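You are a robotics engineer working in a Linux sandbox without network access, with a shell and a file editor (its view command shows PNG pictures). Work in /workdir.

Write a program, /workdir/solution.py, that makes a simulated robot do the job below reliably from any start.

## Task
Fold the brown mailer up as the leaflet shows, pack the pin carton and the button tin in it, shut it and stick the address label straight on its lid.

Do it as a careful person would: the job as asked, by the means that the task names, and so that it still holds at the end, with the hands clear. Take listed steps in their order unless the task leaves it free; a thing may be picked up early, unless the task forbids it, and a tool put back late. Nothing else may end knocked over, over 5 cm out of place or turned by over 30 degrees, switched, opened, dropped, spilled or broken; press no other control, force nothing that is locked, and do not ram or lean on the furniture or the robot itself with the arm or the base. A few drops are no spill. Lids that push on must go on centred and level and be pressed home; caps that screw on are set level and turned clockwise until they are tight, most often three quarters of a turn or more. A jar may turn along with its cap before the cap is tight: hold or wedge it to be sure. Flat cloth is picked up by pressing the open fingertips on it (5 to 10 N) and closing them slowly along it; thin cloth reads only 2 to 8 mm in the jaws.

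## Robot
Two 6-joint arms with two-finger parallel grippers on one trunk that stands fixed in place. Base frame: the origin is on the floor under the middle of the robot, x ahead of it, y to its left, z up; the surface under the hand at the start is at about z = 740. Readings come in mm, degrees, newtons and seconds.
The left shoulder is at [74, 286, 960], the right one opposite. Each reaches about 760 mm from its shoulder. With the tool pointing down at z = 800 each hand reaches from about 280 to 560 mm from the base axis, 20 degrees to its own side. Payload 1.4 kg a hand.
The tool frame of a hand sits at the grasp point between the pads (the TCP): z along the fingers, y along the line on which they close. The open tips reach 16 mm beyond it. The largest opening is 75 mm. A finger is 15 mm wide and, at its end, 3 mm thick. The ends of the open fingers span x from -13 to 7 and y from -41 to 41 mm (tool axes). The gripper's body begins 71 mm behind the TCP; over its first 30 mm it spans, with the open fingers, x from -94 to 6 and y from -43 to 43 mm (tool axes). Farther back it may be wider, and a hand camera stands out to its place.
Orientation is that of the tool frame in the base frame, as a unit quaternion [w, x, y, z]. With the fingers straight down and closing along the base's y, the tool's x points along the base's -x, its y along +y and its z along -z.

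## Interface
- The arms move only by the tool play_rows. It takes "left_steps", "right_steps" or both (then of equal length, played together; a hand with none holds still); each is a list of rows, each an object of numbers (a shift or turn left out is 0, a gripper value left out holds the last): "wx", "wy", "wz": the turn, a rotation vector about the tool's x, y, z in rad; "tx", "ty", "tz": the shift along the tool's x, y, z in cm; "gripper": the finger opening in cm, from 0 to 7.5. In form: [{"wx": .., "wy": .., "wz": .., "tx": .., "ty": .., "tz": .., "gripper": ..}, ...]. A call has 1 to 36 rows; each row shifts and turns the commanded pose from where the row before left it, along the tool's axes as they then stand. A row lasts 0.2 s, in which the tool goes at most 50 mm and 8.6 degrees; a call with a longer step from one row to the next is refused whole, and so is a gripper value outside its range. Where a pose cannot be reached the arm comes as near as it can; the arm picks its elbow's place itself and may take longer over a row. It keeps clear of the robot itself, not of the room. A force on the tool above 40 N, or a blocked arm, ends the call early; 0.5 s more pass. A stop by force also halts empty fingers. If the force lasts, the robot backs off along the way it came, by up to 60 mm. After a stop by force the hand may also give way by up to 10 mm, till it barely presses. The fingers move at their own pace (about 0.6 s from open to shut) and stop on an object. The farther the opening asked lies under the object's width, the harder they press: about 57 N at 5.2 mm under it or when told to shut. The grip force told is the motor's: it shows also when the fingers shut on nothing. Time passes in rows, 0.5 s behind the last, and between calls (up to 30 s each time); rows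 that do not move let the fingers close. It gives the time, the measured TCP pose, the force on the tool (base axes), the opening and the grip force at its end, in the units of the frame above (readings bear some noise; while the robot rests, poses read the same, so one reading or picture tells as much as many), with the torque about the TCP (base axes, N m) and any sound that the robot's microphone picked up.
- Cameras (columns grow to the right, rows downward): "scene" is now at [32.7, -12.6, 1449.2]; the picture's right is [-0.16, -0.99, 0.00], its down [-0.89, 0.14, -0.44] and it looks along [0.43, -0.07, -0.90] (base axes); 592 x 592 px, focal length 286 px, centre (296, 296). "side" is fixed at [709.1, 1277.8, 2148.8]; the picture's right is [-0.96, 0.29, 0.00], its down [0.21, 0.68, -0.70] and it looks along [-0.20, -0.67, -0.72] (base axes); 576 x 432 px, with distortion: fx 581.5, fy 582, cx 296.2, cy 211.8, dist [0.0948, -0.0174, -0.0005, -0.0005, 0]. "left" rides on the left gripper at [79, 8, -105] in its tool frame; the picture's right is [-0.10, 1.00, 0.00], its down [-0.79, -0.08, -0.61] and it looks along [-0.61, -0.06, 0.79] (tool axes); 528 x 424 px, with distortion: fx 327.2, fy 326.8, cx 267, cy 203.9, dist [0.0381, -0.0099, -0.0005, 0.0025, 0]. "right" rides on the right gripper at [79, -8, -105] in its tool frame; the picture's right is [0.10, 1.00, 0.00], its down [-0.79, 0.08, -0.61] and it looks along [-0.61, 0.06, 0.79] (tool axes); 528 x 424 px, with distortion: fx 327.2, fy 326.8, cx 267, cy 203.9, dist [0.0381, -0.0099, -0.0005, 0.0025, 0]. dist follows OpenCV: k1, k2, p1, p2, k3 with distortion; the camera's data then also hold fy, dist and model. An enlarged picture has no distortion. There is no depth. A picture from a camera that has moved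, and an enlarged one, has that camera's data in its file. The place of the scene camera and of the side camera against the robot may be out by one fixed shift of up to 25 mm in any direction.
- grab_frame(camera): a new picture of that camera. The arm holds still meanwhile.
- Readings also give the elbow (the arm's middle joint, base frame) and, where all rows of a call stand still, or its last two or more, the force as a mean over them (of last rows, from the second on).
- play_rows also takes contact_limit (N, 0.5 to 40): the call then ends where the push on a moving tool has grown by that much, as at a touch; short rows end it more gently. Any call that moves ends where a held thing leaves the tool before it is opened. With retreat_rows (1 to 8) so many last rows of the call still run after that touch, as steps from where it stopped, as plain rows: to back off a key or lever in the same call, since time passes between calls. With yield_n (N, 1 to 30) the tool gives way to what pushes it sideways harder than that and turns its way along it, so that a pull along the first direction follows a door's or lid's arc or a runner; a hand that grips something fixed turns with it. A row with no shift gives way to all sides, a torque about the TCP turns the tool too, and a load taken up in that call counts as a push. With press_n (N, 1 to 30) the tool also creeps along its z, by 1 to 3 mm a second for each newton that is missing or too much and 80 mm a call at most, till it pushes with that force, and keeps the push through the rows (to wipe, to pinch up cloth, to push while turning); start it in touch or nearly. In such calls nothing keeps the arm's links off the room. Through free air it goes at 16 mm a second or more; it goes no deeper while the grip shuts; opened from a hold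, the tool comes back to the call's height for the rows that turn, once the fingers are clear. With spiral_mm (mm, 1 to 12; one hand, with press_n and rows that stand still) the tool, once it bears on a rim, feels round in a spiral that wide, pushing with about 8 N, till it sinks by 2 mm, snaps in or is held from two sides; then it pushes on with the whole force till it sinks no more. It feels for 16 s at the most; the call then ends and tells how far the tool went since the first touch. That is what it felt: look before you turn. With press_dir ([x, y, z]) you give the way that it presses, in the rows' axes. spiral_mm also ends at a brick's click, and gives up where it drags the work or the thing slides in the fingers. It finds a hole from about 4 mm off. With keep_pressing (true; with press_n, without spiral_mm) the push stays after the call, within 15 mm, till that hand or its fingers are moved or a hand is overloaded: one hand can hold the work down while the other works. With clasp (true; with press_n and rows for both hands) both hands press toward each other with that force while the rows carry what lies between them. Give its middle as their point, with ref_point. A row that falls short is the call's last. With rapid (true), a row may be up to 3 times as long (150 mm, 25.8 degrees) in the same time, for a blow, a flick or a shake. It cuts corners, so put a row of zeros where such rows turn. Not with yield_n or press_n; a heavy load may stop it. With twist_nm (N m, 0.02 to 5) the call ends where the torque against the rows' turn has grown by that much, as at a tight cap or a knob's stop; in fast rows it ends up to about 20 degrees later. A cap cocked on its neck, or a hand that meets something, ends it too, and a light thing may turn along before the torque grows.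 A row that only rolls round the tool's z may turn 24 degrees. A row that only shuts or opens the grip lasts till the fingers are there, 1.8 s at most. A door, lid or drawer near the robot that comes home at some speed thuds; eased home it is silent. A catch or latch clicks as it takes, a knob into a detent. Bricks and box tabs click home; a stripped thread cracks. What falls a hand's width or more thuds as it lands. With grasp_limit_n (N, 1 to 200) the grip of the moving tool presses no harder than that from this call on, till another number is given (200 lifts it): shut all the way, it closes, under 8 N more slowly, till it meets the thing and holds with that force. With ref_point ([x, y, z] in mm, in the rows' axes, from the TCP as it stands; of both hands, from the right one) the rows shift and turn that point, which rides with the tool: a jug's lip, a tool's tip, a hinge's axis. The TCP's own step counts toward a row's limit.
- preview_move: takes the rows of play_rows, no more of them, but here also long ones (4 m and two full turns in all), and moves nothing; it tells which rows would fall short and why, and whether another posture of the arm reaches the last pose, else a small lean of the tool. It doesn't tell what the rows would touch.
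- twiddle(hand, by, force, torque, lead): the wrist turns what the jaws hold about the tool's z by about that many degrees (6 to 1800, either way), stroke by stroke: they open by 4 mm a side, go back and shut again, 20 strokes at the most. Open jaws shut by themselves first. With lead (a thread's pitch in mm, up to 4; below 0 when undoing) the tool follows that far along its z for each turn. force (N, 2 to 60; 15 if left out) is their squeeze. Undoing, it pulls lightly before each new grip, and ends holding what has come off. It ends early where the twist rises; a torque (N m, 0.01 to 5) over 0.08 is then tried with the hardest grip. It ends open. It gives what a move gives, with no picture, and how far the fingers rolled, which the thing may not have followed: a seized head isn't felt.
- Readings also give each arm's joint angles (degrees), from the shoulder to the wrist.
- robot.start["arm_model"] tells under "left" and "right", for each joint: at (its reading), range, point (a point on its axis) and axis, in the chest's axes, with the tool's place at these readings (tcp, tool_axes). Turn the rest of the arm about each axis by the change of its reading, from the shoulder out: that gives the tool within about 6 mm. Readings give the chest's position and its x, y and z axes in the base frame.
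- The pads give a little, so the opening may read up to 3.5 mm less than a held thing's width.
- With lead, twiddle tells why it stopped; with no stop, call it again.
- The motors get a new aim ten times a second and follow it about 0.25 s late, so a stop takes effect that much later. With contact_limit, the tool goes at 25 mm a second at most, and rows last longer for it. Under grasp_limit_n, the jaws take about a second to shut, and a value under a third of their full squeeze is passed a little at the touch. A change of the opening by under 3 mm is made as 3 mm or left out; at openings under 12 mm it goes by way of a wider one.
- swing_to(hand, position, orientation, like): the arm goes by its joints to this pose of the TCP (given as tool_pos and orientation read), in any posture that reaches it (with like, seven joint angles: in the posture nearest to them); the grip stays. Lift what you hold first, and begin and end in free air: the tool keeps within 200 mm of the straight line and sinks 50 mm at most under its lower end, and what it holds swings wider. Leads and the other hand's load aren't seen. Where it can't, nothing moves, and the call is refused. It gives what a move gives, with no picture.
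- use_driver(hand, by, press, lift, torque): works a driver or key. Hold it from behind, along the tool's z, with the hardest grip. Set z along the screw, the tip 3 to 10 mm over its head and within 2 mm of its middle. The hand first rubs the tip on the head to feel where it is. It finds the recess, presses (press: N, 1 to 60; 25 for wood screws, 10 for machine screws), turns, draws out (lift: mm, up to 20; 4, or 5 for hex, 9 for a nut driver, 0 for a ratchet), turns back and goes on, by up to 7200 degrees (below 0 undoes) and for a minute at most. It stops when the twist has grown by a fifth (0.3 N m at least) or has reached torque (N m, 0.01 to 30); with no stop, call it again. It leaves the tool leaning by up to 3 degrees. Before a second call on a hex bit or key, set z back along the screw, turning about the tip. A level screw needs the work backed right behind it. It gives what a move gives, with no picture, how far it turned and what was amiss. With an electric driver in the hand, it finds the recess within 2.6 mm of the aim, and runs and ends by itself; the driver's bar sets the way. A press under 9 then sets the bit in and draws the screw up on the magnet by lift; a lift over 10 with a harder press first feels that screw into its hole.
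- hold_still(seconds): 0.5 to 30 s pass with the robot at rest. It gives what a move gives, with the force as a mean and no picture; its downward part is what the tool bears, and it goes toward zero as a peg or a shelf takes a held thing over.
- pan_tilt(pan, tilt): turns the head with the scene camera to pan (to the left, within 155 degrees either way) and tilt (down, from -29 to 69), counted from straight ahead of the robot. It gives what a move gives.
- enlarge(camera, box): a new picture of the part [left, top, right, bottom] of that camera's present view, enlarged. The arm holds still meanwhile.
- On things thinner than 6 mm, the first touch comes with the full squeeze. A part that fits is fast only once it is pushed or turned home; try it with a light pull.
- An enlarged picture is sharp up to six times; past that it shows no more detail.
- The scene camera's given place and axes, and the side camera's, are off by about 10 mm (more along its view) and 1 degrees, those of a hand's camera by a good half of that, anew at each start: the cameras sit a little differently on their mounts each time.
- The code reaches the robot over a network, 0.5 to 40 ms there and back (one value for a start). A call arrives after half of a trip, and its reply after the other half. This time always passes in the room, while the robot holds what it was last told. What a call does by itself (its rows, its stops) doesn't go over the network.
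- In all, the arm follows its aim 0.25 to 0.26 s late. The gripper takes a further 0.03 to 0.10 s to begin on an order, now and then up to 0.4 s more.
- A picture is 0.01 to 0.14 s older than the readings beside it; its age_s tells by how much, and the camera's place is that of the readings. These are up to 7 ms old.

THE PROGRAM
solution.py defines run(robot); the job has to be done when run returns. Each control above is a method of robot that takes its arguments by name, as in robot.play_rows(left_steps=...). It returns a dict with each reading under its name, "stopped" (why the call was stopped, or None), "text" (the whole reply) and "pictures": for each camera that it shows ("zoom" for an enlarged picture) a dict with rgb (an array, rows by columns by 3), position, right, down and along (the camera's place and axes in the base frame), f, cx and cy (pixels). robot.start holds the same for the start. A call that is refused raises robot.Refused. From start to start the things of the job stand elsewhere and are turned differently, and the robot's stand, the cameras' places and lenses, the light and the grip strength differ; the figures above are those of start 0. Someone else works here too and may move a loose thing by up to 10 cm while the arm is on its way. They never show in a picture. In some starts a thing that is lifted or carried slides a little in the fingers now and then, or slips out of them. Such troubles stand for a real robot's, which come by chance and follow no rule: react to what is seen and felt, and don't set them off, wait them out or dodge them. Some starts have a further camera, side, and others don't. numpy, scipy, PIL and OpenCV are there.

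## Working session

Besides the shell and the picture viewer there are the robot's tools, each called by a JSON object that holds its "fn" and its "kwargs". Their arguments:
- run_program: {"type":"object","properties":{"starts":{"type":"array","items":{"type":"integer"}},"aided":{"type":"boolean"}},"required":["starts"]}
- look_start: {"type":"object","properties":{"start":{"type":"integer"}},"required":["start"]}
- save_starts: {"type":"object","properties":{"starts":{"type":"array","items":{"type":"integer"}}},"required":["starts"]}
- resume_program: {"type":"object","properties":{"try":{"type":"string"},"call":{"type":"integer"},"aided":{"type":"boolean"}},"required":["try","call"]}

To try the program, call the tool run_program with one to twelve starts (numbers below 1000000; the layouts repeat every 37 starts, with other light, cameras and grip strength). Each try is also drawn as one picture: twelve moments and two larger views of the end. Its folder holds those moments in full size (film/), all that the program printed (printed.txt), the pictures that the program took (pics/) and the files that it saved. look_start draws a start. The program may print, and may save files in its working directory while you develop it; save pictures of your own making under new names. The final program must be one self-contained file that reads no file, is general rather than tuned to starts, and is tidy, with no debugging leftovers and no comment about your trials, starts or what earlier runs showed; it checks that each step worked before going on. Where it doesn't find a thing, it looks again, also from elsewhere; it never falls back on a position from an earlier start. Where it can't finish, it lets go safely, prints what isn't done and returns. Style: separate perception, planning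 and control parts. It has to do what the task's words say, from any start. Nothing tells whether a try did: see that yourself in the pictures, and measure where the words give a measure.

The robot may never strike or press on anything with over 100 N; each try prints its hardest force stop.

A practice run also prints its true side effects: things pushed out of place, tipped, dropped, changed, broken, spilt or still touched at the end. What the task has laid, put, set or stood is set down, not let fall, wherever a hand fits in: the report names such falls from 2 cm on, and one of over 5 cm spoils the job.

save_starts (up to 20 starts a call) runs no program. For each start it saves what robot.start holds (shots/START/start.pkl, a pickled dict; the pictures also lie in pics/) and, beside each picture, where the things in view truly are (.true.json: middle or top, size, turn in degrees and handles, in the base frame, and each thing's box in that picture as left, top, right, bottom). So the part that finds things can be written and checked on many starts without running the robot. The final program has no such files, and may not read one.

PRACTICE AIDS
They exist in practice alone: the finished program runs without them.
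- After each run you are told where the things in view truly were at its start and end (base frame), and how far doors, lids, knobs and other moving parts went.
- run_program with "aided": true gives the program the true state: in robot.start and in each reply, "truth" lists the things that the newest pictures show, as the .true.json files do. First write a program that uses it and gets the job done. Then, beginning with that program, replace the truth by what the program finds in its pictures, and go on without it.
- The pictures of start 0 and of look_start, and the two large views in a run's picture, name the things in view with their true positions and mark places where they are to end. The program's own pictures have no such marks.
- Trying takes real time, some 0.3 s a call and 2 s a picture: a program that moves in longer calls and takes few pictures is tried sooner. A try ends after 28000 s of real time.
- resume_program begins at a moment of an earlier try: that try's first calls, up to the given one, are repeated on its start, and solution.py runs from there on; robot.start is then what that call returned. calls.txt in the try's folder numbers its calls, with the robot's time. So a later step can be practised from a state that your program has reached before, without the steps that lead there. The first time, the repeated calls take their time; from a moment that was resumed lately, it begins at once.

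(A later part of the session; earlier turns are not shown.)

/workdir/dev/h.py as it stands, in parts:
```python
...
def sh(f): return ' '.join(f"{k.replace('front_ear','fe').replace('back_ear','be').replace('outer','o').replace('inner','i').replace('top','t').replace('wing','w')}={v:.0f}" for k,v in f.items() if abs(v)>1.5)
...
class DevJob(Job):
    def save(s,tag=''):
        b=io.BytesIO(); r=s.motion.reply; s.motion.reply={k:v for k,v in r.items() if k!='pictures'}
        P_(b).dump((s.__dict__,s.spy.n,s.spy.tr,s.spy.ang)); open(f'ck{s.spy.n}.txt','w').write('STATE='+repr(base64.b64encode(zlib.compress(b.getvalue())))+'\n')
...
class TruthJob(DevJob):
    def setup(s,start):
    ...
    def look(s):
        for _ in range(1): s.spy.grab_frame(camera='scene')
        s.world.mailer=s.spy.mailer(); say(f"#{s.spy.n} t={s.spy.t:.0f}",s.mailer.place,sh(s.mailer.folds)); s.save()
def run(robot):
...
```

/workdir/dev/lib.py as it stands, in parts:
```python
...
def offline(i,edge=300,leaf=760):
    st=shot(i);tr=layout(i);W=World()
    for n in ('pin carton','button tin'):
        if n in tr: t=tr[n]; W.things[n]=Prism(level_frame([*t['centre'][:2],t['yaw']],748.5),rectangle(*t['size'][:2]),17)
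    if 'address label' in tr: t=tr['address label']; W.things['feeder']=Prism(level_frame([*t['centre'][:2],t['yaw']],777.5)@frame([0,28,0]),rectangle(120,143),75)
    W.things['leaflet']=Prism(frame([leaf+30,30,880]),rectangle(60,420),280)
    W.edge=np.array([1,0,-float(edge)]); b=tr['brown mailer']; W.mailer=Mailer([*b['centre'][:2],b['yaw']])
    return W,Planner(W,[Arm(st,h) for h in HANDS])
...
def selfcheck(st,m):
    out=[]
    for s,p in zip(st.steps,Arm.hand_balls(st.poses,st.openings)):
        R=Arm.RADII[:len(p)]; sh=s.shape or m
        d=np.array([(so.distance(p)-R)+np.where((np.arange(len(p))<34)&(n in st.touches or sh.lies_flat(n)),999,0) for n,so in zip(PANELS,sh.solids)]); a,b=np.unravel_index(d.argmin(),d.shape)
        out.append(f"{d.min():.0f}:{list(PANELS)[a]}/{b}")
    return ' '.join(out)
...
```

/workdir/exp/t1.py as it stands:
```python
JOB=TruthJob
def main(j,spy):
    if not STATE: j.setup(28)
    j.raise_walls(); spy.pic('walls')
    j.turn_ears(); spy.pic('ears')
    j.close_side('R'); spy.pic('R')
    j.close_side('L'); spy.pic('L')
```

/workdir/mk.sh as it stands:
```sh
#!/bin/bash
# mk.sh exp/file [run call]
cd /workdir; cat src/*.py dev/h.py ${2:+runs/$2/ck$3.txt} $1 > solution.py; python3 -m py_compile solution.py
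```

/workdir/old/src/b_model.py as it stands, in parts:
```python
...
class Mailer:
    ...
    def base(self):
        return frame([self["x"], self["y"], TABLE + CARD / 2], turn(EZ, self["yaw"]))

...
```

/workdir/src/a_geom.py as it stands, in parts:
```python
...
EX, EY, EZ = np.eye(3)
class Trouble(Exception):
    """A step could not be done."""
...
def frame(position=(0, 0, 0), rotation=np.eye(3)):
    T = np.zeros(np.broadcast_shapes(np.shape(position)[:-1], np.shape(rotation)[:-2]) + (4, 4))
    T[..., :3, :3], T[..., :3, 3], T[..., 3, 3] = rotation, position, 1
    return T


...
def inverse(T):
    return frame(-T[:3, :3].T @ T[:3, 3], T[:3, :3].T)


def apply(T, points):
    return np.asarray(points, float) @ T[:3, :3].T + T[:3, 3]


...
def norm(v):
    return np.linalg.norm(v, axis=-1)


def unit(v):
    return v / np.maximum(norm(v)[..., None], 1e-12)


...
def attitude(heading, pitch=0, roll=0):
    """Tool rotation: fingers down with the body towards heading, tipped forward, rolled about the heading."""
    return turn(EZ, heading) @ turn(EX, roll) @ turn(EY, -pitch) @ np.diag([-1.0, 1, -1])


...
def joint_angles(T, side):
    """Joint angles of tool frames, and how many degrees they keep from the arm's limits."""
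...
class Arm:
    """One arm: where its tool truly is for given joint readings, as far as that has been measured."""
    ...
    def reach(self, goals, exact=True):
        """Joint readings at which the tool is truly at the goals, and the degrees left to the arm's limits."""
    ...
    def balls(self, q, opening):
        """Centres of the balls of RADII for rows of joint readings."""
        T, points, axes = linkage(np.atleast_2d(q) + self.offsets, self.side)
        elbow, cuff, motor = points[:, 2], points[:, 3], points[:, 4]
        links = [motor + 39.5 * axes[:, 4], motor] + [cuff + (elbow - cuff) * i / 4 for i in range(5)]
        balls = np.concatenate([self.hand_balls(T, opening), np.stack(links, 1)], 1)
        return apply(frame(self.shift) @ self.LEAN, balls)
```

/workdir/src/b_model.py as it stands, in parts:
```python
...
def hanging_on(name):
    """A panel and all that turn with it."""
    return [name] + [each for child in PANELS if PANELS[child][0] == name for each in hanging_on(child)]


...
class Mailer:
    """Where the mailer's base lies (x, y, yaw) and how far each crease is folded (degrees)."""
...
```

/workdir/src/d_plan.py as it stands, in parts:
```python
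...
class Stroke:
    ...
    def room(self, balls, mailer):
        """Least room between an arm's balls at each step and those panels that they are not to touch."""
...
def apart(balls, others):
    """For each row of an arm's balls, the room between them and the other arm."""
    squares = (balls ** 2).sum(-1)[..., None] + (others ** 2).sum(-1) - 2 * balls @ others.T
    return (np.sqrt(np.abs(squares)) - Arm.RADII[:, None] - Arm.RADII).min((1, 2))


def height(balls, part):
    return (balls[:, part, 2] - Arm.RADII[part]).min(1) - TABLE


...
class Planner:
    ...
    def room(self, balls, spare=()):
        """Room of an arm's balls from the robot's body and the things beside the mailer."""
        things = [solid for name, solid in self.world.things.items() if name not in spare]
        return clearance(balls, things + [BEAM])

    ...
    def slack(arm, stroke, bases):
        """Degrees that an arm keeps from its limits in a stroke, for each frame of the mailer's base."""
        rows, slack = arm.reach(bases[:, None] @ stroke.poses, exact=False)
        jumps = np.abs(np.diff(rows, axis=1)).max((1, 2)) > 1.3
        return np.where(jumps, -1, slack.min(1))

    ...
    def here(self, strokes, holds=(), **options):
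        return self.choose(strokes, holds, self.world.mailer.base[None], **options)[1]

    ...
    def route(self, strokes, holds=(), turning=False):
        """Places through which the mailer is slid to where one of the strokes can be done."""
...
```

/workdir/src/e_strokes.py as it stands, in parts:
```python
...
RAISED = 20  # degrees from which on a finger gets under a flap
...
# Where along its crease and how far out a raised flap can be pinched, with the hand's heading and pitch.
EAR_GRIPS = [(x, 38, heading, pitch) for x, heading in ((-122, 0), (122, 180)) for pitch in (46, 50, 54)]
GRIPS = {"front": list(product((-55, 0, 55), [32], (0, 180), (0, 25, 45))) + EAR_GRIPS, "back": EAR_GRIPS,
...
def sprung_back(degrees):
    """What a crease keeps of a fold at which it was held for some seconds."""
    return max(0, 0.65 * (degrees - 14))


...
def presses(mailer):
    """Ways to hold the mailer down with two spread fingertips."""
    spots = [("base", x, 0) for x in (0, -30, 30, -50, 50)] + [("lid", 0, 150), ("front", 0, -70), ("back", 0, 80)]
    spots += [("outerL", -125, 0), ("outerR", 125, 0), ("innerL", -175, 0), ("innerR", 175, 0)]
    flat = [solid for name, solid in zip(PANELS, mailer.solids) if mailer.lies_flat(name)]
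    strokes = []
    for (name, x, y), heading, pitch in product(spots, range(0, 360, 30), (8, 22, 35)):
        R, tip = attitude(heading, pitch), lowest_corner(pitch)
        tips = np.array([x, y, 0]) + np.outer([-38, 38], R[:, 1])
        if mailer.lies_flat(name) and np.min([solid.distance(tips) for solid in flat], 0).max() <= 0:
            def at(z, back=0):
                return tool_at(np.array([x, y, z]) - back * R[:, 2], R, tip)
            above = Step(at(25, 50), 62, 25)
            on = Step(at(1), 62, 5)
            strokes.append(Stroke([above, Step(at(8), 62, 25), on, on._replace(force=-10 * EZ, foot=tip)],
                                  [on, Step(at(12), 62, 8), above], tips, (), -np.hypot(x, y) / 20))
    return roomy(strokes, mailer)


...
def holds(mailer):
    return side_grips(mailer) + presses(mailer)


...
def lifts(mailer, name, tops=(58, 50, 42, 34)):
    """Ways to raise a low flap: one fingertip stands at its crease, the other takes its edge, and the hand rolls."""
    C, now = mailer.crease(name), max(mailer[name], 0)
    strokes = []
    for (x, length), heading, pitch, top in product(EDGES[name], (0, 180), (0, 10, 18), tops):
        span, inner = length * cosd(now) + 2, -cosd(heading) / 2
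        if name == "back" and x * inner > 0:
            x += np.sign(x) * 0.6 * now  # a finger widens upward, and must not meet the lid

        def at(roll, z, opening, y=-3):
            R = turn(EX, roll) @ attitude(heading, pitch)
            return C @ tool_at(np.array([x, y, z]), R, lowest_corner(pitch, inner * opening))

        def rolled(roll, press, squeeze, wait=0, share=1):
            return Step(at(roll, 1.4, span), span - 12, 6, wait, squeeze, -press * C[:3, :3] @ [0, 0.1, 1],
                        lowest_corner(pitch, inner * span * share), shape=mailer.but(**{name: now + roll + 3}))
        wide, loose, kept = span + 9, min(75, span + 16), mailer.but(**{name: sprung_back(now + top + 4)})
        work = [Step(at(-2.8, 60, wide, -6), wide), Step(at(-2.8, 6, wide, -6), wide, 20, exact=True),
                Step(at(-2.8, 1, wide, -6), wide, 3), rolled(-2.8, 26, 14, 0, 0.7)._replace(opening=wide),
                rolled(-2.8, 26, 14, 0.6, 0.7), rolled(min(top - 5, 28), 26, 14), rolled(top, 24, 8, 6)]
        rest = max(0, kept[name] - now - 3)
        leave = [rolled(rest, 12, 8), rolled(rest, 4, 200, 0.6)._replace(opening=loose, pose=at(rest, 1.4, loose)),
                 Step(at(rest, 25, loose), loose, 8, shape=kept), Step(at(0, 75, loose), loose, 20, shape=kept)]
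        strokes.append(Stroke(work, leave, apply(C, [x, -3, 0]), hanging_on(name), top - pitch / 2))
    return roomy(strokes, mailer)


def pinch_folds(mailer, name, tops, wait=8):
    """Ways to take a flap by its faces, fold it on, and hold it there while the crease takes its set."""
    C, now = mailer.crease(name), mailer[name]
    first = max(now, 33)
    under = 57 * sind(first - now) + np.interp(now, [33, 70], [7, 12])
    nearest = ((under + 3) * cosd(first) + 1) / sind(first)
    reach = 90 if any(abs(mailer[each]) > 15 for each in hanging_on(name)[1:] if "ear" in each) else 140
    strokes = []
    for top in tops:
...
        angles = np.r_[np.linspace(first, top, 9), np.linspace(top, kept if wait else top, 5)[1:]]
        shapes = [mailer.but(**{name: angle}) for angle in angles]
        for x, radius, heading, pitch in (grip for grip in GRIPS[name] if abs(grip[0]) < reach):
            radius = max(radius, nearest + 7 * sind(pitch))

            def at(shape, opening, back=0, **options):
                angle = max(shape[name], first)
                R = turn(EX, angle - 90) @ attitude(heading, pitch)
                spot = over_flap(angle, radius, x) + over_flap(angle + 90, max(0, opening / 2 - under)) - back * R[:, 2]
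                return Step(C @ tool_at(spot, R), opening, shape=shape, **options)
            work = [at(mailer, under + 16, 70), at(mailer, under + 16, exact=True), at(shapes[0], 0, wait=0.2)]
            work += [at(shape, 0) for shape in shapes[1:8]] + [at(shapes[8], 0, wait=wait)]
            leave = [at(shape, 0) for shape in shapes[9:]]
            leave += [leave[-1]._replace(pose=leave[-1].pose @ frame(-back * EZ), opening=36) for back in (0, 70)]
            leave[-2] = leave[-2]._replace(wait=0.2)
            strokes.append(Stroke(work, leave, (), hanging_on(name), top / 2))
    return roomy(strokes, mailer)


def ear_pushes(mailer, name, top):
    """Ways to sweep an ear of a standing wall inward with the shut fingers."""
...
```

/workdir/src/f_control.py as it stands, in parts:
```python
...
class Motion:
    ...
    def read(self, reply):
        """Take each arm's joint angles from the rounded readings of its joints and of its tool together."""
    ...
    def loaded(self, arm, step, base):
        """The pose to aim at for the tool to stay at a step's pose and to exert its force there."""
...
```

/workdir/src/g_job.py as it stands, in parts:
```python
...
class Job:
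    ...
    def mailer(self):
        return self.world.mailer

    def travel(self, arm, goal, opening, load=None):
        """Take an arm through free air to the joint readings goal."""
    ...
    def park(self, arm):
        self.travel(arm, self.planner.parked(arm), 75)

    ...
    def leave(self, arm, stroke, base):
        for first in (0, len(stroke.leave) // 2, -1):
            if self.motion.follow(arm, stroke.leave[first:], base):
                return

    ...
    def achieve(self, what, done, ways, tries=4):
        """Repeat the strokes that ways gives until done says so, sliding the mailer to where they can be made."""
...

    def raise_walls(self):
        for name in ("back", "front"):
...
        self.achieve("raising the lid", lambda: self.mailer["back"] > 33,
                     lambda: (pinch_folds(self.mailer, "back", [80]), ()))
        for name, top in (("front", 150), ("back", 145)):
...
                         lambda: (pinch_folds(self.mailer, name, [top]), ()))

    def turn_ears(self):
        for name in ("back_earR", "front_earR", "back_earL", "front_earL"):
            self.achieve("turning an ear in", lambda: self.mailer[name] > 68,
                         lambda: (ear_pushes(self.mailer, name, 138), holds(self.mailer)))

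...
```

```bash
cd /workdir && python3 - <<'E'
s=open('src/e_strokes.py').read()
s=s.replace("((-122, 0), (122, 180)) for pitch in (46, 50, 54)","((-124, 0), (124, 180)) for pitch in (46, 50, 53)")
s=s.replace('''    strokes = []
    for (x, length), heading''','''    if name == "back":
        tops = [min(68, 74 - now)]  # with a low back wall the lid's weight would tip the mailer
    strokes = []
    for (x, length), heading''')
s=s.replace("rolled(min(top - 5, 28), 26, 14), rolled(top, 24, 8, 6)]","rolled(min(top - 5, 28), 26, 14), rolled((top + min(top, 28)) / 2, 22, 8),\n                rolled(top, 28 - top / 5, 8, 7)]")
open('src/e_strokes.py','w').write(s)
s=open('src/g_job.py').read()
a=s.index("    def raise_walls"); b=s.index("    def turn_ears")
s=s[:a]+'''    def raise_walls(self):
        for name in ("front", "back"):
            self.achieve(f"lifting the {name} wall", lambda: self.mailer[name] > RAISED,
                         lambda: (lifts(self.mailer, name), ()), 6)
        for name, top in (("back", 147), ("front", 144)):
            self.achieve(f"folding the {name} wall", lambda: self.mailer[name] > 74,
                         lambda: (pinch_folds(self.mailer, name, [top]), ()))

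'''+s[b:]
open('src/g_job.py','w').write(s)
s=open('dev/h.py').read()
s=s.replace("s.mailer.place,sh(s.mailer.folds)); s.save()","s.mailer.place,sh(s.mailer.folds),'TILT' if s.spy.tr['brown mailer']['tilt']>3 else ''); s.save()\n        if s.spy.tr['brown mailer']['tilt']>8: raise Trouble('tilted')")
open('dev/h.py','w').write(s)
E
./mk.sh exp/t1.py
```

```text
(no output)
```

{"fn": "run_program", "kwargs": {"starts": [28], "aided": true}}

```text
start 28: the program ran to its end; ended at 433 s after 165 calls; force stops 0; side effects: none; picture: runs/046_start28/film.png
truly, at the start (base frame, mm): brown mailer middle [403.0, -1.0, 741.0], turned -98.0 degrees; pin carton middle [676.0, 223.0, 748.0], turned -140.0 degrees; brown mailer inside top [406.0, -2.0, 743.0], turned -98.0 degrees; button tin middle [388.0, 336.0, 748.0], turned 18.0 degrees; address label middle [608.0, -337.0, 815.0], turned -78.0 degrees; brown mailer right front ear middle [307.0, -103.0, 741.0], turned to -0.0 degrees (shut 90.0, open 0.0); brown mailer left front ear middle [337.0, 122.0, 741.0], turned to -0.0 degrees (shut 90.0, open 0.0); brown mailer right outer wall middle [386.0, -123.0, 741.0], turned to -0.0 degrees (shut 90.0, open 0.0); brown mailer left wall top middle [423.0, 152.0, 741.0], turned to 0.0 degrees (shut 90.0, open 0.0); brown mailer left inner wall middle [427.0, 184.0, 741.0], turned to 0.0 degrees (shut 90.0, open 0.0); brown mailer left outer wall middle [419.0, 120.0, 741.0], turned to -0.0 degrees (shut 90.0, open 0.0); brown mailer right wall top middle [382.0, -155.0, 741.0], turned to 0.0 degrees (shut 90.0, open 0.0); brown mailer front wall middle [321.0, 10.0, 741.0], turned to -0.0 degrees (shut 90.0, open 0.0); brown mailer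 right inner wall middle [378.0, -186.0, 741.0], turned to 0.0 degrees (shut 90.0, open 0.0); brown mailer right back ear middle [468.0, -125.0, 741.0], turned to 0.0 degrees (shut 90.0, open 0.0); brown mailer left back ear middle [498.0, 101.0, 741.0], turned to 0.0 degrees (shut 90.0, open 0.0)
truly, at the end (base frame, mm): brown mailer middle [525.0, -17.0, 741.0], turned -138.0 degrees; pin carton middle [676.0, 223.0, 748.0], turned -140.0 degrees; brown mailer inside top [528.0, -20.0, 743.0], turned -138.0 degrees; button tin middle [388.0, 336.0, 748.0], turned 18.0 degrees; address label middle [608.0, -337.0, 815.0], turned -78.0 degrees; brown mailer right front ear middle [393.0, -40.0, 763.0], turned to 1.1 degrees (shut 90.0, open 0.0); brown mailer front wall middle [477.0, 37.0, 764.0], turned to 50.2 degrees (shut 90.0, open 0.0); brown mailer right outer wall middle [434.0, -99.0, 742.0], turned to 0.1 degrees (shut 90.0, open 0.0); brown mailer right wall top middle [410.0, -120.0, 742.0], turned to 0.7 degrees (shut 90.0, open 0.0); brown mailer right inner wall middle [386.0, -142.0, 742.0], turned to -0.1 degrees (shut 90.0, open 0.0); brown mailer right back ear middle [492.0, -150.0, 756.0], turned to -1.0 degrees (shut 90.0, open 0.0); brown mailer back wall middle [578.0, -76.0, 757.0], turned to 32.9 degrees (shut 90.0, open 0.0); brown mailer left front ear middle [562.0, 112.0, 763.0], turned to -0.0 degrees (shut 90.0, open 0.0); brown mailer right lid wing middle [547.0, -196.0, 802.0], turned to 1.2 degrees (shut 90.0, open 0.0); brown mailer lid middle [623.0, -127.0, 801.0], turned to -0.5 degrees (shut 90.0, open 0.0); brown mailer left outer wall middle [616.0, 65.0, 742.0], turned to 0.1 degrees (shut 90.0, open 0.0)
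truly, parts that move: brown mailer right front ear turns from 90 (shut) to 0 (open) degrees: -0 at the start, -0 to 1.4 on the way, 1.1 at the end; brown mailer left front ear turns from 90 (shut) to 0 (open) degrees: -0 at the start, -0 to -0 on the way, -0 at the end; brown mailer right outer wall turns from 90 (shut) to 0 (open) degrees: -0 at the start, -0 to 3.1 on the way, 0.1 at the end; brown mailer left wall top turns from 90 (shut) to 0 (open) degrees: 0 at the start, -0.9 to 11.4 on the way, 1.1 at the end; brown mailer left inner wall turns from 90 (shut) to 0 (open) degrees: 0 at the start, -0.3 to 77.5 on the way, 43.2 at the end; brown mailer left outer wall turns from 90 (shut) to 0 (open) degrees: -0 at the start, -0.1 to 2.7 on the way, 0.1 at the end; brown mailer right wall top turns from 90 (shut) to 0 (open) degrees: 0 at the start, 0 to 0.9 on the way, 0.7 at the end; brown mailer front wall turns from 90 (shut) to 0 (open) degrees: -0 at the start, -0 to 87.5 on the way, 50.2 at the end
  do right z=[-0.3  0.  -0.9] at=[ 64. -83.  76.] n=12  cpu=1
   ! 11 ['stopped in row 7 (right hand): the held thing left the tool; the commanded pose is now the measured one']
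#13 t=45 [405.  -1. -97.] front=23 
  do right z=[ 0. -0. -1.] at=[102.  82.  74.] n=12  cpu=2
#26 t=89 [403.   0. -98.] front=23 back=19 
  do right z=[ 0. -0. -1.] at=[113.  80.  74.] n=12  cpu=2
#39 t=131 [408.   0. -98.] front=23 back=33 lid=-2 
  do left z=[ 0.   0.3 -0.9] at=[-187.  -41.   76.] n=12  cpu=5
#54 t=183 [413.  -3. -97.] front=23 back=33 lid=-2 iL=28 
  do left z=[ 0.6  0.7 -0.4] at=[-235.  -61.   51.] n=24  cpu=7
#65 t=210 [ 486.  -16. -137.] front=23 back=32 iL=43 
  do right z=[-0.4  0.8 -0.5] at=[  36. -149.   62.] n=20  cpu=9
#76 t=239 [ 525.  -16. -138.] front=45 back=32 iL=43 
  do right z=[-0.4  0.6 -0.6] at=[  91. -129.   80.] n=20  cpu=11
#84 t=258 [ 522.  -20. -140.] front=48 back=32 iL=43 
  do right z=[-0.4  0.6 -0.7] at=[  91. -125.   84.] n=20  cpu=13
#93 t=278 [ 522.  -17. -140.] front=49 back=32 iL=43 
  do right z=[-0.4  0.6 -0.7] at=[  91. -123.   86.] n=20  cpu=15
#103 t=298 [ 522.  -19. -141.] front=50 back=32 iL=43 
  do right z=[-0.4  0.6 -0.7] at=[  91. -123.   86.] n=20  cpu=17
#111 t=317 [ 522.  -18. -141.] front=50 back=32 iL=43 
  do right z=[-0.4  0.6 -0.7] at=[  91. -122.   86.] n=20  cpu=19
#118 t=335 [ 522.  -21. -141.] front=50 back=32 iL=43 
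  do right z=[-0.4  0.6 -0.7] at=[  91. -122.   86.] n=20  cpu=21
#126 t=353 [ 520.  -19. -141.] front=50 back=32 iL=43 
  do right z=[-0.4  0.6 -0.7] at=[  91. -122.   86.] n=20  cpu=23
#136 t=373 [ 522.  -17. -140.] front=50 back=32 iL=43 
  do right z=[-0.4  0.6 -0.7] at=[  91. -122.   86.] n=20  cpu=25
#145 t=393 [ 522.  -19. -140.] front=50 back=32 iL=43 
  do right z=[-0.4  0.6 -0.7] at=[  91. -122.   87.] n=20  cpu=27
#155 t=413 [ 519.  -18. -141.] front=50 back=32 iL=43 
  do right z=[-0.4  0.6 -0.7] at=[  91. -122.   86.] n=20  cpu=29
#165 t=433 [ 525.  -17. -138.] front=50 back=33 iL=43 
(what + " did not work")
<run_path>.Trouble: folding the back wall did not work

real 510 cpu 29
```

```bash
cd /workdir && cat > /tmp/b.py <<'E'
exec(open('/workdir/dev/lib.py').read())
W,P=offline(28,320)
m=W.mailer=Mailer([522,-19,-140],front=50,back=32,innerL=43)
S=pinch_folds(m,'back',[147])
print(P.route(S,(),True))
for st in S:
  for a in P.arms:
    sl=P.slack(a,st,m.base[None])
    if sl>0:
        b=a.balls(a.reach(m.base@st.poses,exact=False)[0],st.openings); print(a.hand,sl,P.room(b).min().round(),height(b,Arm.BEHIND_FINGERS).round(),st.room(apply(inverse(m.base),b),m))
E
python3 /tmp/b.py
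```

```text
[[ 522.  -19. -140.]
 [ 510.    0. -140.]]
right [20.5] 2.0 [42. 16. 13. 25. 35. 41. 43. 41. 35. 25. 13. 26. 36. 42. 43. 43. 91.] 11.071790888838365
right [12.8] -2.0 [35. 10.  7. 17. 26. 31. 32. 31. 26. 17.  7. 18. 26. 31. 32. 32. 77.] 14.514167056213665
right [6.7] 0.0 [29.  6.  3. 12. 19. 23. 24. 23. 19. 12.  3. 12. 19. 23. 24. 24. 66.] 15.225577748735759
```

```bash
cd /workdir && python3 - <<'E'
s=open('src/e_strokes.py').read()
s=s.replace("np.linspace(top, kept if wait else top, 5)","np.linspace(top, kept, 5)").replace("kept = max(now, sprung_back(top))\n        angles","kept = max(first, sprung_back(top))\n        angles")
s=s.replace('''            leave += [leave[-1]._replace(pose=leave[-1].pose @ frame(-back * EZ), opening=36) for back in (0, 70)]
            leave[-2] = leave[-2]._replace(wait=0.2)
''','''            leave += [leave[-1]._replace(opening=26, wait=0.2), leave[-1]._replace(opening=30, pose=leave[-1].pose @ frame(-70 * EZ))]
''')
s=s.replace("hanging_on(name), top / 2))","hanging_on(name), -top / 4))")
open('src/e_strokes.py','w').write(s)
E
./mk.sh exp/t1.py 046_start28 76
```

```text
(no output)
```

{"fn": "resume_program", "kwargs": {"try": "046_start28", "call": 76, "aided": true}}

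```text
start 28: the program ran to its end; ended at 535 s after 101 calls; force stops 1, the hardest at 46 N; side effects: none; picture: runs/047_start28/film.png
truly, at the start (base frame, mm): brown mailer middle [403.0, -1.0, 741.0], turned -98.0 degrees; pin carton middle [676.0, 223.0, 748.0], turned -140.0 degrees; brown mailer inside top [406.0, -2.0, 743.0], turned -98.0 degrees; button tin middle [388.0, 336.0, 748.0], turned 18.0 degrees; address label middle [608.0, -337.0, 815.0], turned -78.0 degrees; brown mailer right front ear middle [307.0, -103.0, 741.0], turned to -0.0 degrees (shut 90.0, open 0.0); brown mailer left front ear middle [337.0, 122.0, 741.0], turned to -0.0 degrees (shut 90.0, open 0.0); brown mailer right outer wall middle [386.0, -123.0, 741.0], turned to -0.0 degrees (shut 90.0, open 0.0); brown mailer left wall top middle [423.0, 152.0, 741.0], turned to 0.0 degrees (shut 90.0, open 0.0); brown mailer left inner wall middle [427.0, 184.0, 741.0], turned to 0.0 degrees (shut 90.0, open 0.0); brown mailer left outer wall middle [419.0, 120.0, 741.0], turned to -0.0 degrees (shut 90.0, open 0.0); brown mailer right wall top middle [382.0, -155.0, 741.0], turned to 0.0 degrees (shut 90.0, open 0.0); brown mailer front wall middle [321.0, 10.0, 741.0], turned to -0.0 degrees (shut 90.0, open 0.0); brown mailer right inner wall middle [378.0, -186.0, 741.0], turned to 0.0 degrees (shut 90.0, open 0.0); brown mailer right back ear middle [468.0, -125.0, 741.0], turned to 0.0 degrees (shut 90.0, open 0.0); brown mailer left back ear middle [498.0, 101.0, 741.0], turned to 0.0 degrees (shut 90.0, open 0.0)
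truly, at the end (base frame, mm): brown mailer middle [485.0, 1.0, 741.0], turned -120.0 degrees; pin carton middle [676.0, 223.0, 748.0], turned -140.0 degrees; brown mailer inside top [489.0, -1.0, 743.0], turned -120.0 degrees; button tin middle [388.0, 336.0, 748.0], turned 18.0 degrees; address label middle [608.0, -337.0, 815.0], turned -78.0 degrees; brown mailer front wall middle [433.0, 31.0, 769.0], turned to 77.0 degrees (shut 90.0, open 0.0); brown mailer left front ear middle [490.0, 130.0, 768.0], turned to -1.2 degrees (shut 90.0, open 0.0); brown mailer left outer wall middle [547.0, 107.0, 742.0], turned to 0.7 degrees (shut 90.0, open 0.0); brown mailer back wall middle [542.0, -32.0, 768.0], turned to 67.4 degrees (shut 90.0, open 0.0); brown mailer left back ear middle [599.0, 66.0, 767.0], turned to -1.1 degrees (shut 90.0, open 0.0); brown mailer left wall top middle [563.0, 135.0, 742.0], turned to 0.9 degrees (shut 90.0, open 0.0); brown mailer lid middle [568.0, -47.0, 844.0], turned to 0.6 degrees (shut 90.0, open 0.0); brown mailer left lid wing middle [620.0, 42.0, 844.0], turned to -0.0 degrees (shut 90.0, open 0.0); brown mailer left inner wall middle [575.0, 155.0, 762.0], turned to 42.5 degrees (shut 90.0, open 0.0); brown mailer right front ear middle [407.0, -61.0, 774.0], turned to 83.0 degrees (shut 90.0, open 0.0); brown mailer right back ear middle [475.0, -103.0, 776.0], turned to 76.9 degrees (shut 90.0, open 0.0)
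truly, parts that move: brown mailer right front ear turns from 90 (shut) to 0 (open) degrees: -0 at the start, -3.5 to 143 on the way, 83 at the end; brown mailer left front ear turns from 90 (shut) to 0 (open) degrees: -0 at the start, -4.2 to -0 on the way, -1.2 at the end; brown mailer right outer wall turns from 90 (shut) to 0 (open) degrees: -0 at the start, -0 to 3.1 on the way, 0.2 at the end; brown mailer left wall top turns from 90 (shut) to 0 (open) degrees: 0 at the start, -0.9 to 11.4 on the way, 0.9 at the end; brown mailer left inner wall turns from 90 (shut) to 0 (open) degrees: 0 at the start, -0.3 to 77.5 on the way, 42.5 at the end; brown mailer left outer wall turns from 90 (shut) to 0 (open) degrees: -0 at the start, -0.1 to 2.7 on the way, 0.7 at the end; brown mailer right wall top turns from 90 (shut) to 0 (open) degrees: 0 at the start, 0 to 1.3 on the way, 0.9 at the end; brown mailer front wall turns from 90 (shut) to 0 (open) degrees: -0 at the start, -0 to 137.7 on the way, 77 at the end
 508.   -1. -140.] front=41 back=32 iL=43 
  do right z=[-0.7 -0.6 -0.4] at=[186. 134.  57.] n=17  cpu=3
#99 t=303 [ 514.   -5. -142.] front=41 back=80 iL=43 
  do left z=[-0.4  0.7 -0.6] at=[  91. -134.   76.] n=24  cpu=5
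#108 t=330 [531.   3. 171.] front=40 back=76 iL=43 
  do left z=[-0.8  0.5 -0.4] at=[ 193. -120.   61.] n=17  cpu=6
#119 t=362 [530.   9. 171.] front=81 back=75 iL=43 
  do right z=[-0.8  0.  -0.6] at=[171.  87.  87.] n=11 hold [-28.  -3.  18.] cpu=7
   ! 130 ['right hand out of reach, approached as far as the arm can: row 3 (row 3: the arm would meet the other arm; short by 21.0 mm and 0.0 degrees)']
#132 t=394 [548.   7. 173.] front=80 back=77 beR=54 wR=9 iL=43 
  do right z=[-0.8 -0.  -0.6] at=[176.  46.  98.] n=11 hold [-28.  -3.  18.] cpu=9
   ! 134 ['left hand out of reach, approached as far as the arm can: row 5 (row 5: the arm would meet the other arm; short by 4.0 mm and 0.0 degrees)']
   ! 135 ['right hand out of reach, approached as far as the arm can: row 13 (row 13: the arm would meet the other arm; short by 9.0 mm and 1.0 degrees)']
   ! 136 ['right hand out of reach, approached as far as the arm can: row 1 (row 1: the arm would meet the other arm; short by 48.0 mm and 4.0 degrees)', 'the right forearm leant on something, up to 5 N']
   ! 137 ['the right forearm leant on something, up to 5 N']
   ! 138 ['the right forearm leant on something, up to 5 N']
   ! 139 ['right hand out of reach, approached as far as the arm can: row 12 (row 12: joint 4 at its end (1 is at the shoulder); short by 20.0 mm and 3.0 degrees)']
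#141 t=417 [548.   7. 173.] front=80 back=77 beR=54 wR=9 iL=43 
  do right z=[-0.8 -0.  -0.6] at=[176.  46.  98.] n=11 hold [-28.  -3.  18.] cpu=11
   ! 144 ['stopped in row 11 (right hand): the force on the tool passed its limit at 46 N (the readings are from after the stop); the commanded pose is now the measured one']
#148 t=442 [581.  10. 158.] front=80 back=80 beR=54 wR=12 iL=43 
  do left z=[-0.4  0.2 -0.9] at=[ 91. -71. 109.] n=30  cpu=14
#159 t=468 [ 485.    1. -120.] front=79 back=76 beR=54 wR=12 iL=43 
  do right z=[-0.7  0.4 -0.6] at=[170.  24.  98.] n=11 hold [-30.   0.  18.] cpu=15
#168 t=501 [ 485.    1. -120.] front=79 back=67 beR=77 wR=12 iL=42 
  do right z=[-0.3 -0.3 -0.9] at=[145. -69. 106.] n=11 hold [-50.  -4.  18.] cpu=16
#177 t=534 [ 485.    1. -120.] front=77 back=67 beR=77 feR=83 wR=12 iL=42 
+ what)
<run_path>.Trouble: there is no room on the table for turning an ear in

real 313 cpu 18
```

```bash
cd /workdir && ls runs/047_start28/film; grep -n "stops so far" runs/047_start28/printed.txt | head -2; python3 - <<'E'
import pickle
s=pickle.load(open('shots/28/start.pkl','rb')); print(s['arm_model']['right'])
E
```

```text
00_0s.png
01_35s.png
02_79s.png
03_109s.png
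04_146s.png
05_200s.png
06_266s.png
07_324s.png
08_362s.png
09_417s.png
10_501s.png
11_535s.png
{'at': [35.1, 22.91, 0.0, 82.35, 74.32, 89.5, 34.54], 'range': [[-148.0, 173.0], [-88.0, 118.0], [0.0, 0.0], [2.0, 175.0], [-88.0, 88.0], [2.0, 178.0], [-118.0, 118.0]], 'point': [[60.0, -300.0, -40.9], [76.3, -288.5, 0.0], [76.3, -288.5, 0.0], [160.4, -229.4, 243.2], [366.7, -84.4, 236.6], [399.5, -61.4, 162.9], [367.2, -83.7, 127.3]], 'axis': [[0.0, 0.0, 1.0], [-0.575, 0.8181, 0.0], [0.0, 0.0, 0.0], [-0.575, 0.8181, 0.0], [-0.575, 0.8181, 0.0], [-0.8181, -0.575, -0.0073], [0.0009, 0.0114, -0.9999]], 'slides': [False, False, False, False, False, False, False], 'tcp': [323.3, -82.6, -3.8], 'tool_axes': [[-1.0, -0.0099, -0.001], [-0.0099, 0.9999, 0.0114], [0.0009, 0.0114, -0.9999]]}
```

View /workdir/runs/047_start28/film.png

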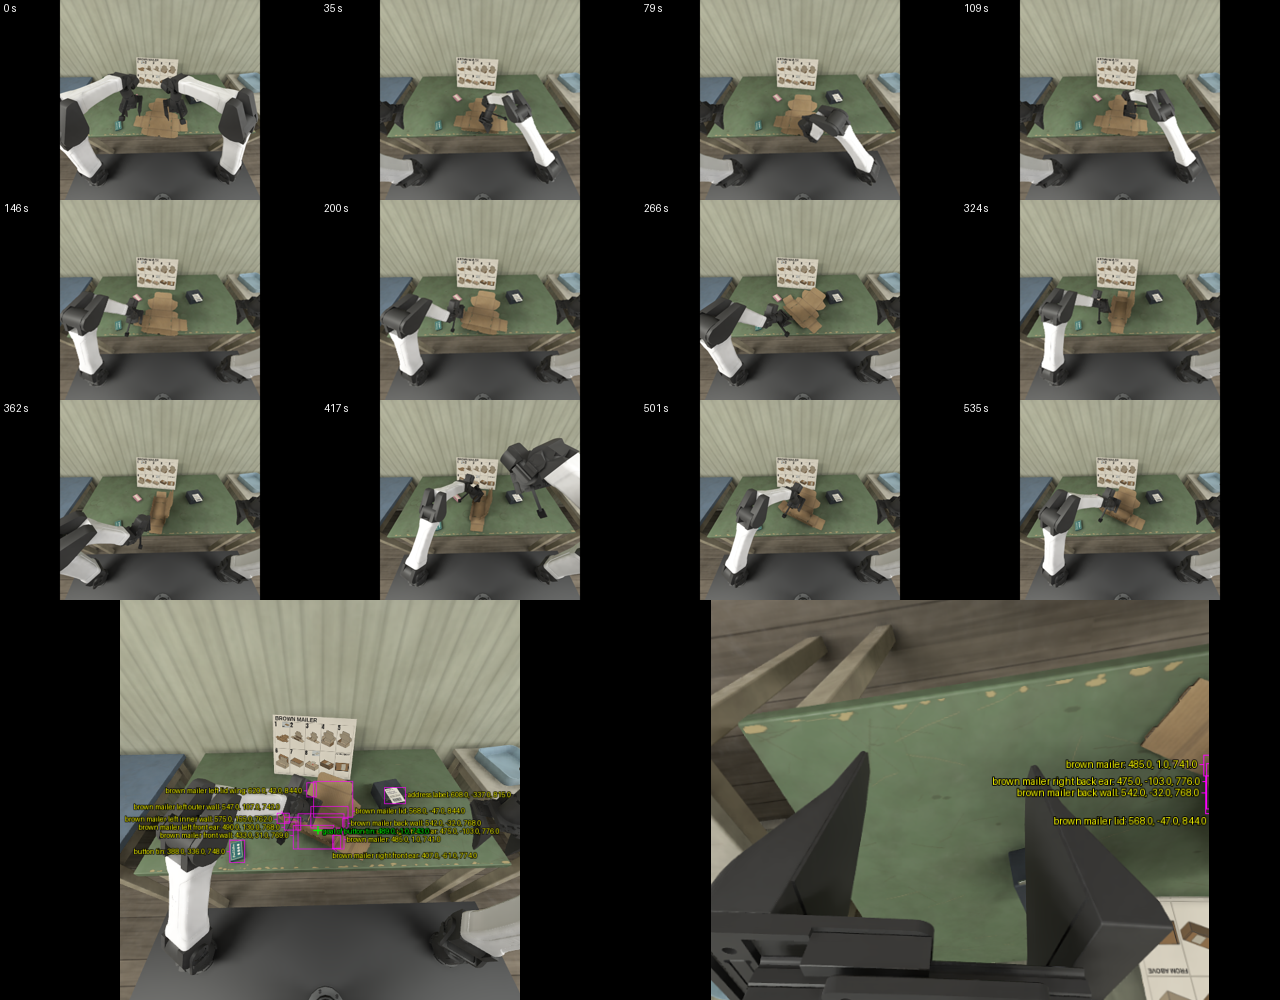

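```bash
cd /workdir && cat > exp/t7.py <<'E'
JOB=TruthJob
def main(j,spy):
    j.setup(28); mo=j.motion; L,R=j.arms; rng=np.random.default_rng(0); D=[]
    def rnd(a,y):
        while True:
            T=frame([rng.uniform(350,520),y,rng.uniform(830,870)],attitude(rng.uniform(-150,150),rng.uniform(0,50),rng.uniform(-35,35))); q,s=a.reach(T)
            if s>12: return q
    for k in range(14):
        j.park(R); j.travel(L,rnd(L,30),62)
        while True:
            q=rnd(R,-230)
            if apart(R.balls(q,0),L.balls(L.q,62)[0])[0]>110: break
        j.travel(R,q,0); C=mo.command['right']
        for i in range(7):
            d=unit(mo.command['left'][:3,3]+rng.uniform(-1,1,3)*[130,0,50]-C[:3,3]); st=C[:3,:3].T@d*.8
            t=spy.preview_move(right_steps=[dict(tx=st[0],ty=st[1],tz=st[2])]*36)['text']
            m=re.search(r'row (\d+): the arm would meet the other',t)
            if k==0 and i==0: print(t[:500])
            if m:
                n=int(m.group(1)); q=joint_angles(frame(d*8*(n-.5))@C,R.side)[0]; D.append((L.q,q,t[:300],n))
    pickle.dump(D,open('D.pkl','wb'))
    d=unit(mo.command['left'][:3,3]-C[:3,3]); st=C[:3,:3].T@d*1.; p0=np.array(mo.reply['right_tool_pos'])
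    for s in (st,-st):
        r=spy.play_rows(right_steps=[dict(tx=s[0],ty=s[1],tz=s[2])]*25); print((np.array(r['right_tool_pos'])-p0)@d)
E
./mk.sh exp/t7.py
```

```text
(no output)
```

{"fn": "run_program", "kwargs": {"starts": [28], "aided": true}}

```text
start 28: the program ran to its end; ended at 161 s after 142 calls; force stops 0; side effects: none; picture: runs/048_start28/film.png
truly, at the start (base frame, mm): brown mailer middle [403.0, -1.0, 741.0], turned -98.0 degrees; pin carton middle [676.0, 223.0, 748.0], turned -140.0 degrees; brown mailer inside top [406.0, -2.0, 743.0], turned -98.0 degrees; button tin middle [388.0, 336.0, 748.0], turned 18.0 degrees; address label middle [608.0, -337.0, 815.0], turned -78.0 degrees; brown mailer right front ear middle [307.0, -103.0, 741.0], turned to -0.0 degrees (shut 90.0, open 0.0); brown mailer left front ear middle [337.0, 122.0, 741.0], turned to -0.0 degrees (shut 90.0, open 0.0); brown mailer right outer wall middle [386.0, -123.0, 741.0], turned to -0.0 degrees (shut 90.0, open 0.0); brown mailer left wall top middle [423.0, 152.0, 741.0], turned to 0.0 degrees (shut 90.0, open 0.0); brown mailer left inner wall middle [427.0, 184.0, 741.0], turned to 0.0 degrees (shut 90.0, open 0.0); brown mailer left outer wall middle [419.0, 120.0, 741.0], turned to -0.0 degrees (shut 90.0, open 0.0); brown mailer right wall top middle [382.0, -155.0, 741.0], turned to 0.0 degrees (shut 90.0, open 0.0); brown mailer front wall middle [321.0, 10.0, 741.0], turned to -0.0 degrees (shut 90.0, open 0.0); brown mailer right inner wall middle [378.0, -186.0, 741.0], turned to 0.0 degrees (shut 90.0, open 0.0); brown mailer right back ear middle [468.0, -125.0, 741.0], turned to 0.0 degrees (shut 90.0, open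 0.0); brown mailer left back ear middle [498.0, 101.0, 741.0], turned to 0.0 degrees (shut 90.0, open 0.0)
truly, at the end (base frame, mm): brown mailer middle [403.0, -1.0, 741.0], turned -98.0 degrees; pin carton middle [676.0, 223.0, 748.0], turned -140.0 degrees; brown mailer inside top [406.0, -2.0, 743.0], turned -98.0 degrees; button tin middle [388.0, 336.0, 748.0], turned 18.0 degrees; address label middle [608.0, -337.0, 815.0], turned -78.0 degrees; brown mailer back wall middle [485.0, -12.0, 741.0], turned to -0.0 degrees (shut 90.0, open 0.0); brown mailer right inner wall middle [378.0, -186.0, 741.0], turned to 0.0 degrees (shut 90.0, open 0.0); brown mailer left back ear middle [498.0, 101.0, 741.0], turned to 0.0 degrees (shut 90.0, open 0.0); brown mailer left outer wall middle [419.0, 120.0, 741.0], turned to -0.0 degrees (shut 90.0, open 0.0); brown mailer right back ear middle [468.0, -125.0, 741.0], turned to 0.0 degrees (shut 90.0, open 0.0); brown mailer right wall top middle [382.0, -155.0, 741.0], turned to 0.0 degrees (shut 90.0, open 0.0); brown mailer left wall top middle [423.0, 152.0, 741.0], turned to 0.0 degrees (shut 90.0, open 0.0); brown mailer right outer wall middle [386.0, -123.0, 741.0], turned to -0.0 degrees (shut 90.0, open 0.0); brown mailer front wall middle [321.0, 10.0, 741.0], turned to -0.0 degrees (shut 90.0, open 0.0); brown mailer right lid wing middle [553.0, -125.0, 741.0], turned to 0.0 degrees (shut 90.0, open 0.0); brown mailer lid middle [566.0, -23.0, 741.0], turned to -0.0 degrees (shut 90.0, open 0.0)
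truly, parts that move: brown mailer right front ear turns from 90 (shut) to 0 (open) degrees: -0 at the start, -0 to -0 on the way, -0 at the end; brown mailer left front ear turns from 90 (shut) to 0 (open) degrees: -0 at the start, -0 to -0 on the way, -0 at the end; brown mailer right outer wall turns from 90 (shut) to 0 (open) degrees: -0 at the start, -0 to -0 on the way, -0 at the end; brown mailer left wall top turns from 90 (shut) to 0 (open) degrees: 0 at the start, 0 to 0 on the way, 0 at the end; brown mailer left inner wall turns from 90 (shut) to 0 (open) degrees: 0 at the start, 0 to 0 on the way, 0 at the end; brown mailer left outer wall turns from 90 (shut) to 0 (open) degrees: -0 at the start, -0 to -0 on the way, -0 at the end; brown mailer right wall top turns from 90 (shut) to 0 (open) degrees: 0 at the start, 0 to 0 on the way, 0 at the end; brown mailer front wall turns from 90 (shut) to 0 (open) degrees: -0 at the start, -0 to -0 on the way, -0 at the end
right hand would fall short: row 18, 19, 20, 21, 22, 23, 24, 25, 26, 27, 28, 29, 30, 31, 32, 33, 34, 35, 36 (row 18: the arm would meet the other arm; short by 9.0 mm and 0.0 degrees; no clear posture reaches the last pose from here; it does with the tool turned by [5.0, -29.0, 2.0] degrees about the base axes)
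   ! 141 ['right hand out of reach, approached as far as the arm can: row 25 (row 25: the arm would meet the other arm; short by 10.0 mm and 0.0 degrees)']
195.30123595703216
-10.339254184848253
real 100 cpu 1
```

```bash
cd /workdir && cat > /tmp/c.py <<'E'
exec(open('/workdir/dev/lib.py').read())
W,P=offline(28,320); L,R=P.arms
D=pickle.load(open('/workdir/runs/048_start28/D.pkl','rb')); print(len(D),D[0][2])
out=[]
for ql,qr,t,n in D:
    a,b=L.balls(ql,62)[0],R.balls(qr,0)[0]; d=norm(a[:,None]-b)-Arm.RADII[:,None]-Arm.RADII; i,k=np.unravel_index(d.argmin(),d.shape); out.append((round(d.min()),i,k))
print(len(Arm.RADII),' '.join(f'{a}:{b}/{c}' for a,b,c in sorted(out)))
E
python3 /tmp/c.py
```

```text
68 right hand would fall short: row 18, 19, 20, 21, 22, 23, 24, 25, 26, 27, 28, 29, 30, 31, 32, 33, 34, 35, 36 (row 18: the arm would meet the other arm; short by 9.0 mm and 0.0 degrees; no clear posture reaches the last pose from here; it does with the tool turned by [5.0, -29.0, 2.0] degrees about th
57 -33:49/46 -30:25/49 -30:43/39 -27:25/49 -27:36/28 -27:40/36 -26:34/34 -26:40/49 -25:29/46 -25:31/49 -25:49/46 -24:39/36 -24:46/34 -24:48/41 -23:34/28 -23:34/35 -23:34/39 -23:50/51 -22:34/35 -22:37/32 -21:43/28 -20:29/28 -20:31/42 -20:40/49 -20:50/51 -20:50/51 -19:28/34 -19:48/38 -19:50/51 -17:34/28 -17:35/36 -17:50/50 -16:50/51 -15:49/42 -14:34/39 -14:35/37 -14:43/23 -14:49/50 -14:50/51 -13:50/51 -12:34/34 -12:34/36 -12:50/52 -11:33/4 -11:34/28 -11:36/51 -11:50/46 -10:50/50 -9:33/22 -8:29/10 -5:23/36 -5:29/22 -5:34/36 -4:34/45 -3:29/28 -3:34/42 -2:50/51 0:23/45 0:29/47 0:50/51 1:46/34 1:46/36 1:50/52 6:46/36 7:50/51 10:36/36 15:50/51 18:36/39
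```

```bash
cd /workdir && cat >> dev/lib.py <<'E'
def load_ck(run,n):
    import io,zlib,base64
    class U(pickle.Unpickler):
        def persistent_load(s,k): return globals().get(k)
    g={}; exec(open(f'/workdir/runs/{run}/ck{n}.txt').read(),g)
    return U(io.BytesIO(zlib.decompress(base64.b64decode(g['STATE'])))).load()[0]
E
cat > /tmp/b.py <<'E'
exec(open('/workdir/dev/lib.py').read())
d=load_ck('047_start28',119); W,P,mo=d['world'],d['planner'],d['motion']; m=W.mailer
p=P.here(ear_pushes(m,'back_earR',138),holds(m)); h=p.hold.work[-1]
print(p.hold.poses[2][:3,:3],selfcheck(p.stroke,m))
qs,sl=p.arm.reach(m.base@p.stroke.poses); print(sl); print(np.degrees(qs))
qh=p.helper.reach(m.base@h.pose)[0]; ql=p.helper.reach(mo.loaded(p.helper,h,m.base))[0]; print(np.degrees(qh),np.degrees(ql-qh))
print(apart(p.arm.balls(qs,0),p.helper.balls(qh,62)[0]))
print(apart(p.arm.balls(qs,0),p.helper.balls(ql,62)[0]))
for a in P.arms: a.offsets=a.offsets*0; a.shift=a.shift*0
print(apart(p.arm.balls(qs,0),p.helper.balls(ql,62)[0]))
E
python3 /tmp/b.py; sed -n '120,132p' runs/047_start28/calls.txt
```

```text
[[ 0.4 -0.9 -0.3]
 [-0.7 -0.5  0.5]
 [-0.6  0.  -0.8]] 25:wingR/4 8:wingR/22 5:wingR/23 11:wingR/23 19:wingR/29 23:wingR/37 18:wingR/37 12:wingR/40 2:wingR/40 27:wingR/37 49:wingR/1
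[41.9 43.7 43.3 42.9 43.  43.5 44.4 45.4 46.6 43.3 41.3]
[[ 56.4  18.4 131.3  -1.2 136.1  54.8]
 [ 52.   31.1 131.3 -17.7 133.8  49.4]
 [ 53.7  32.3 126.1 -12.4 134.7  51.4]
 [ 54.5  33.5 121.9  -8.8 135.1  52.4]
 [ 54.3  35.1 117.8  -6.4 135.   52.1]
 [ 53.3  36.6 114.3  -5.3 134.5  50.9]
 [ 51.7  37.9 111.8  -5.5 133.6  49. ]
 [ 49.8  38.7 110.8  -6.8 132.6  46.9]
 [ 47.9  39.  111.3  -9.  131.4  44.7]
 [ 53.6  37.  113.   -4.1 134.7  51.3]
 [ 57.6  27.  112.8   9.6 136.7  56.3]]
[ 26.3  67.7  52.9  33.6  67.4 -38.2] [ 0.   1.1  0.5  3.7  1.9 -0. ]
[119.  121.3 110.6  96.6  81.9  68.8  59.7  47.6  41.4  65.   52.6]
[117.1 113.1 101.4  90.6  76.8  61.8  47.8  37.9  33.2  59.9  50.6]
[120.4 118.4 106.2  95.7  82.3  67.4  53.   42.2  37.8  65.7  54.1]
120 361.6 s grab_frame
121 361.6 s enlarge
122 361.7 s grab_frame
123 361.7 s enlarge
124 366.4 s play_rows
125 370.0 s play_rows
126 374.9 s play_rows
127 380.4 s play_rows
128 385.9 s play_rows
129 388.9 s play_rows
130 390.3 s play_rows
131 393.8 s play_rows
132 393.8 s grab_frame
```

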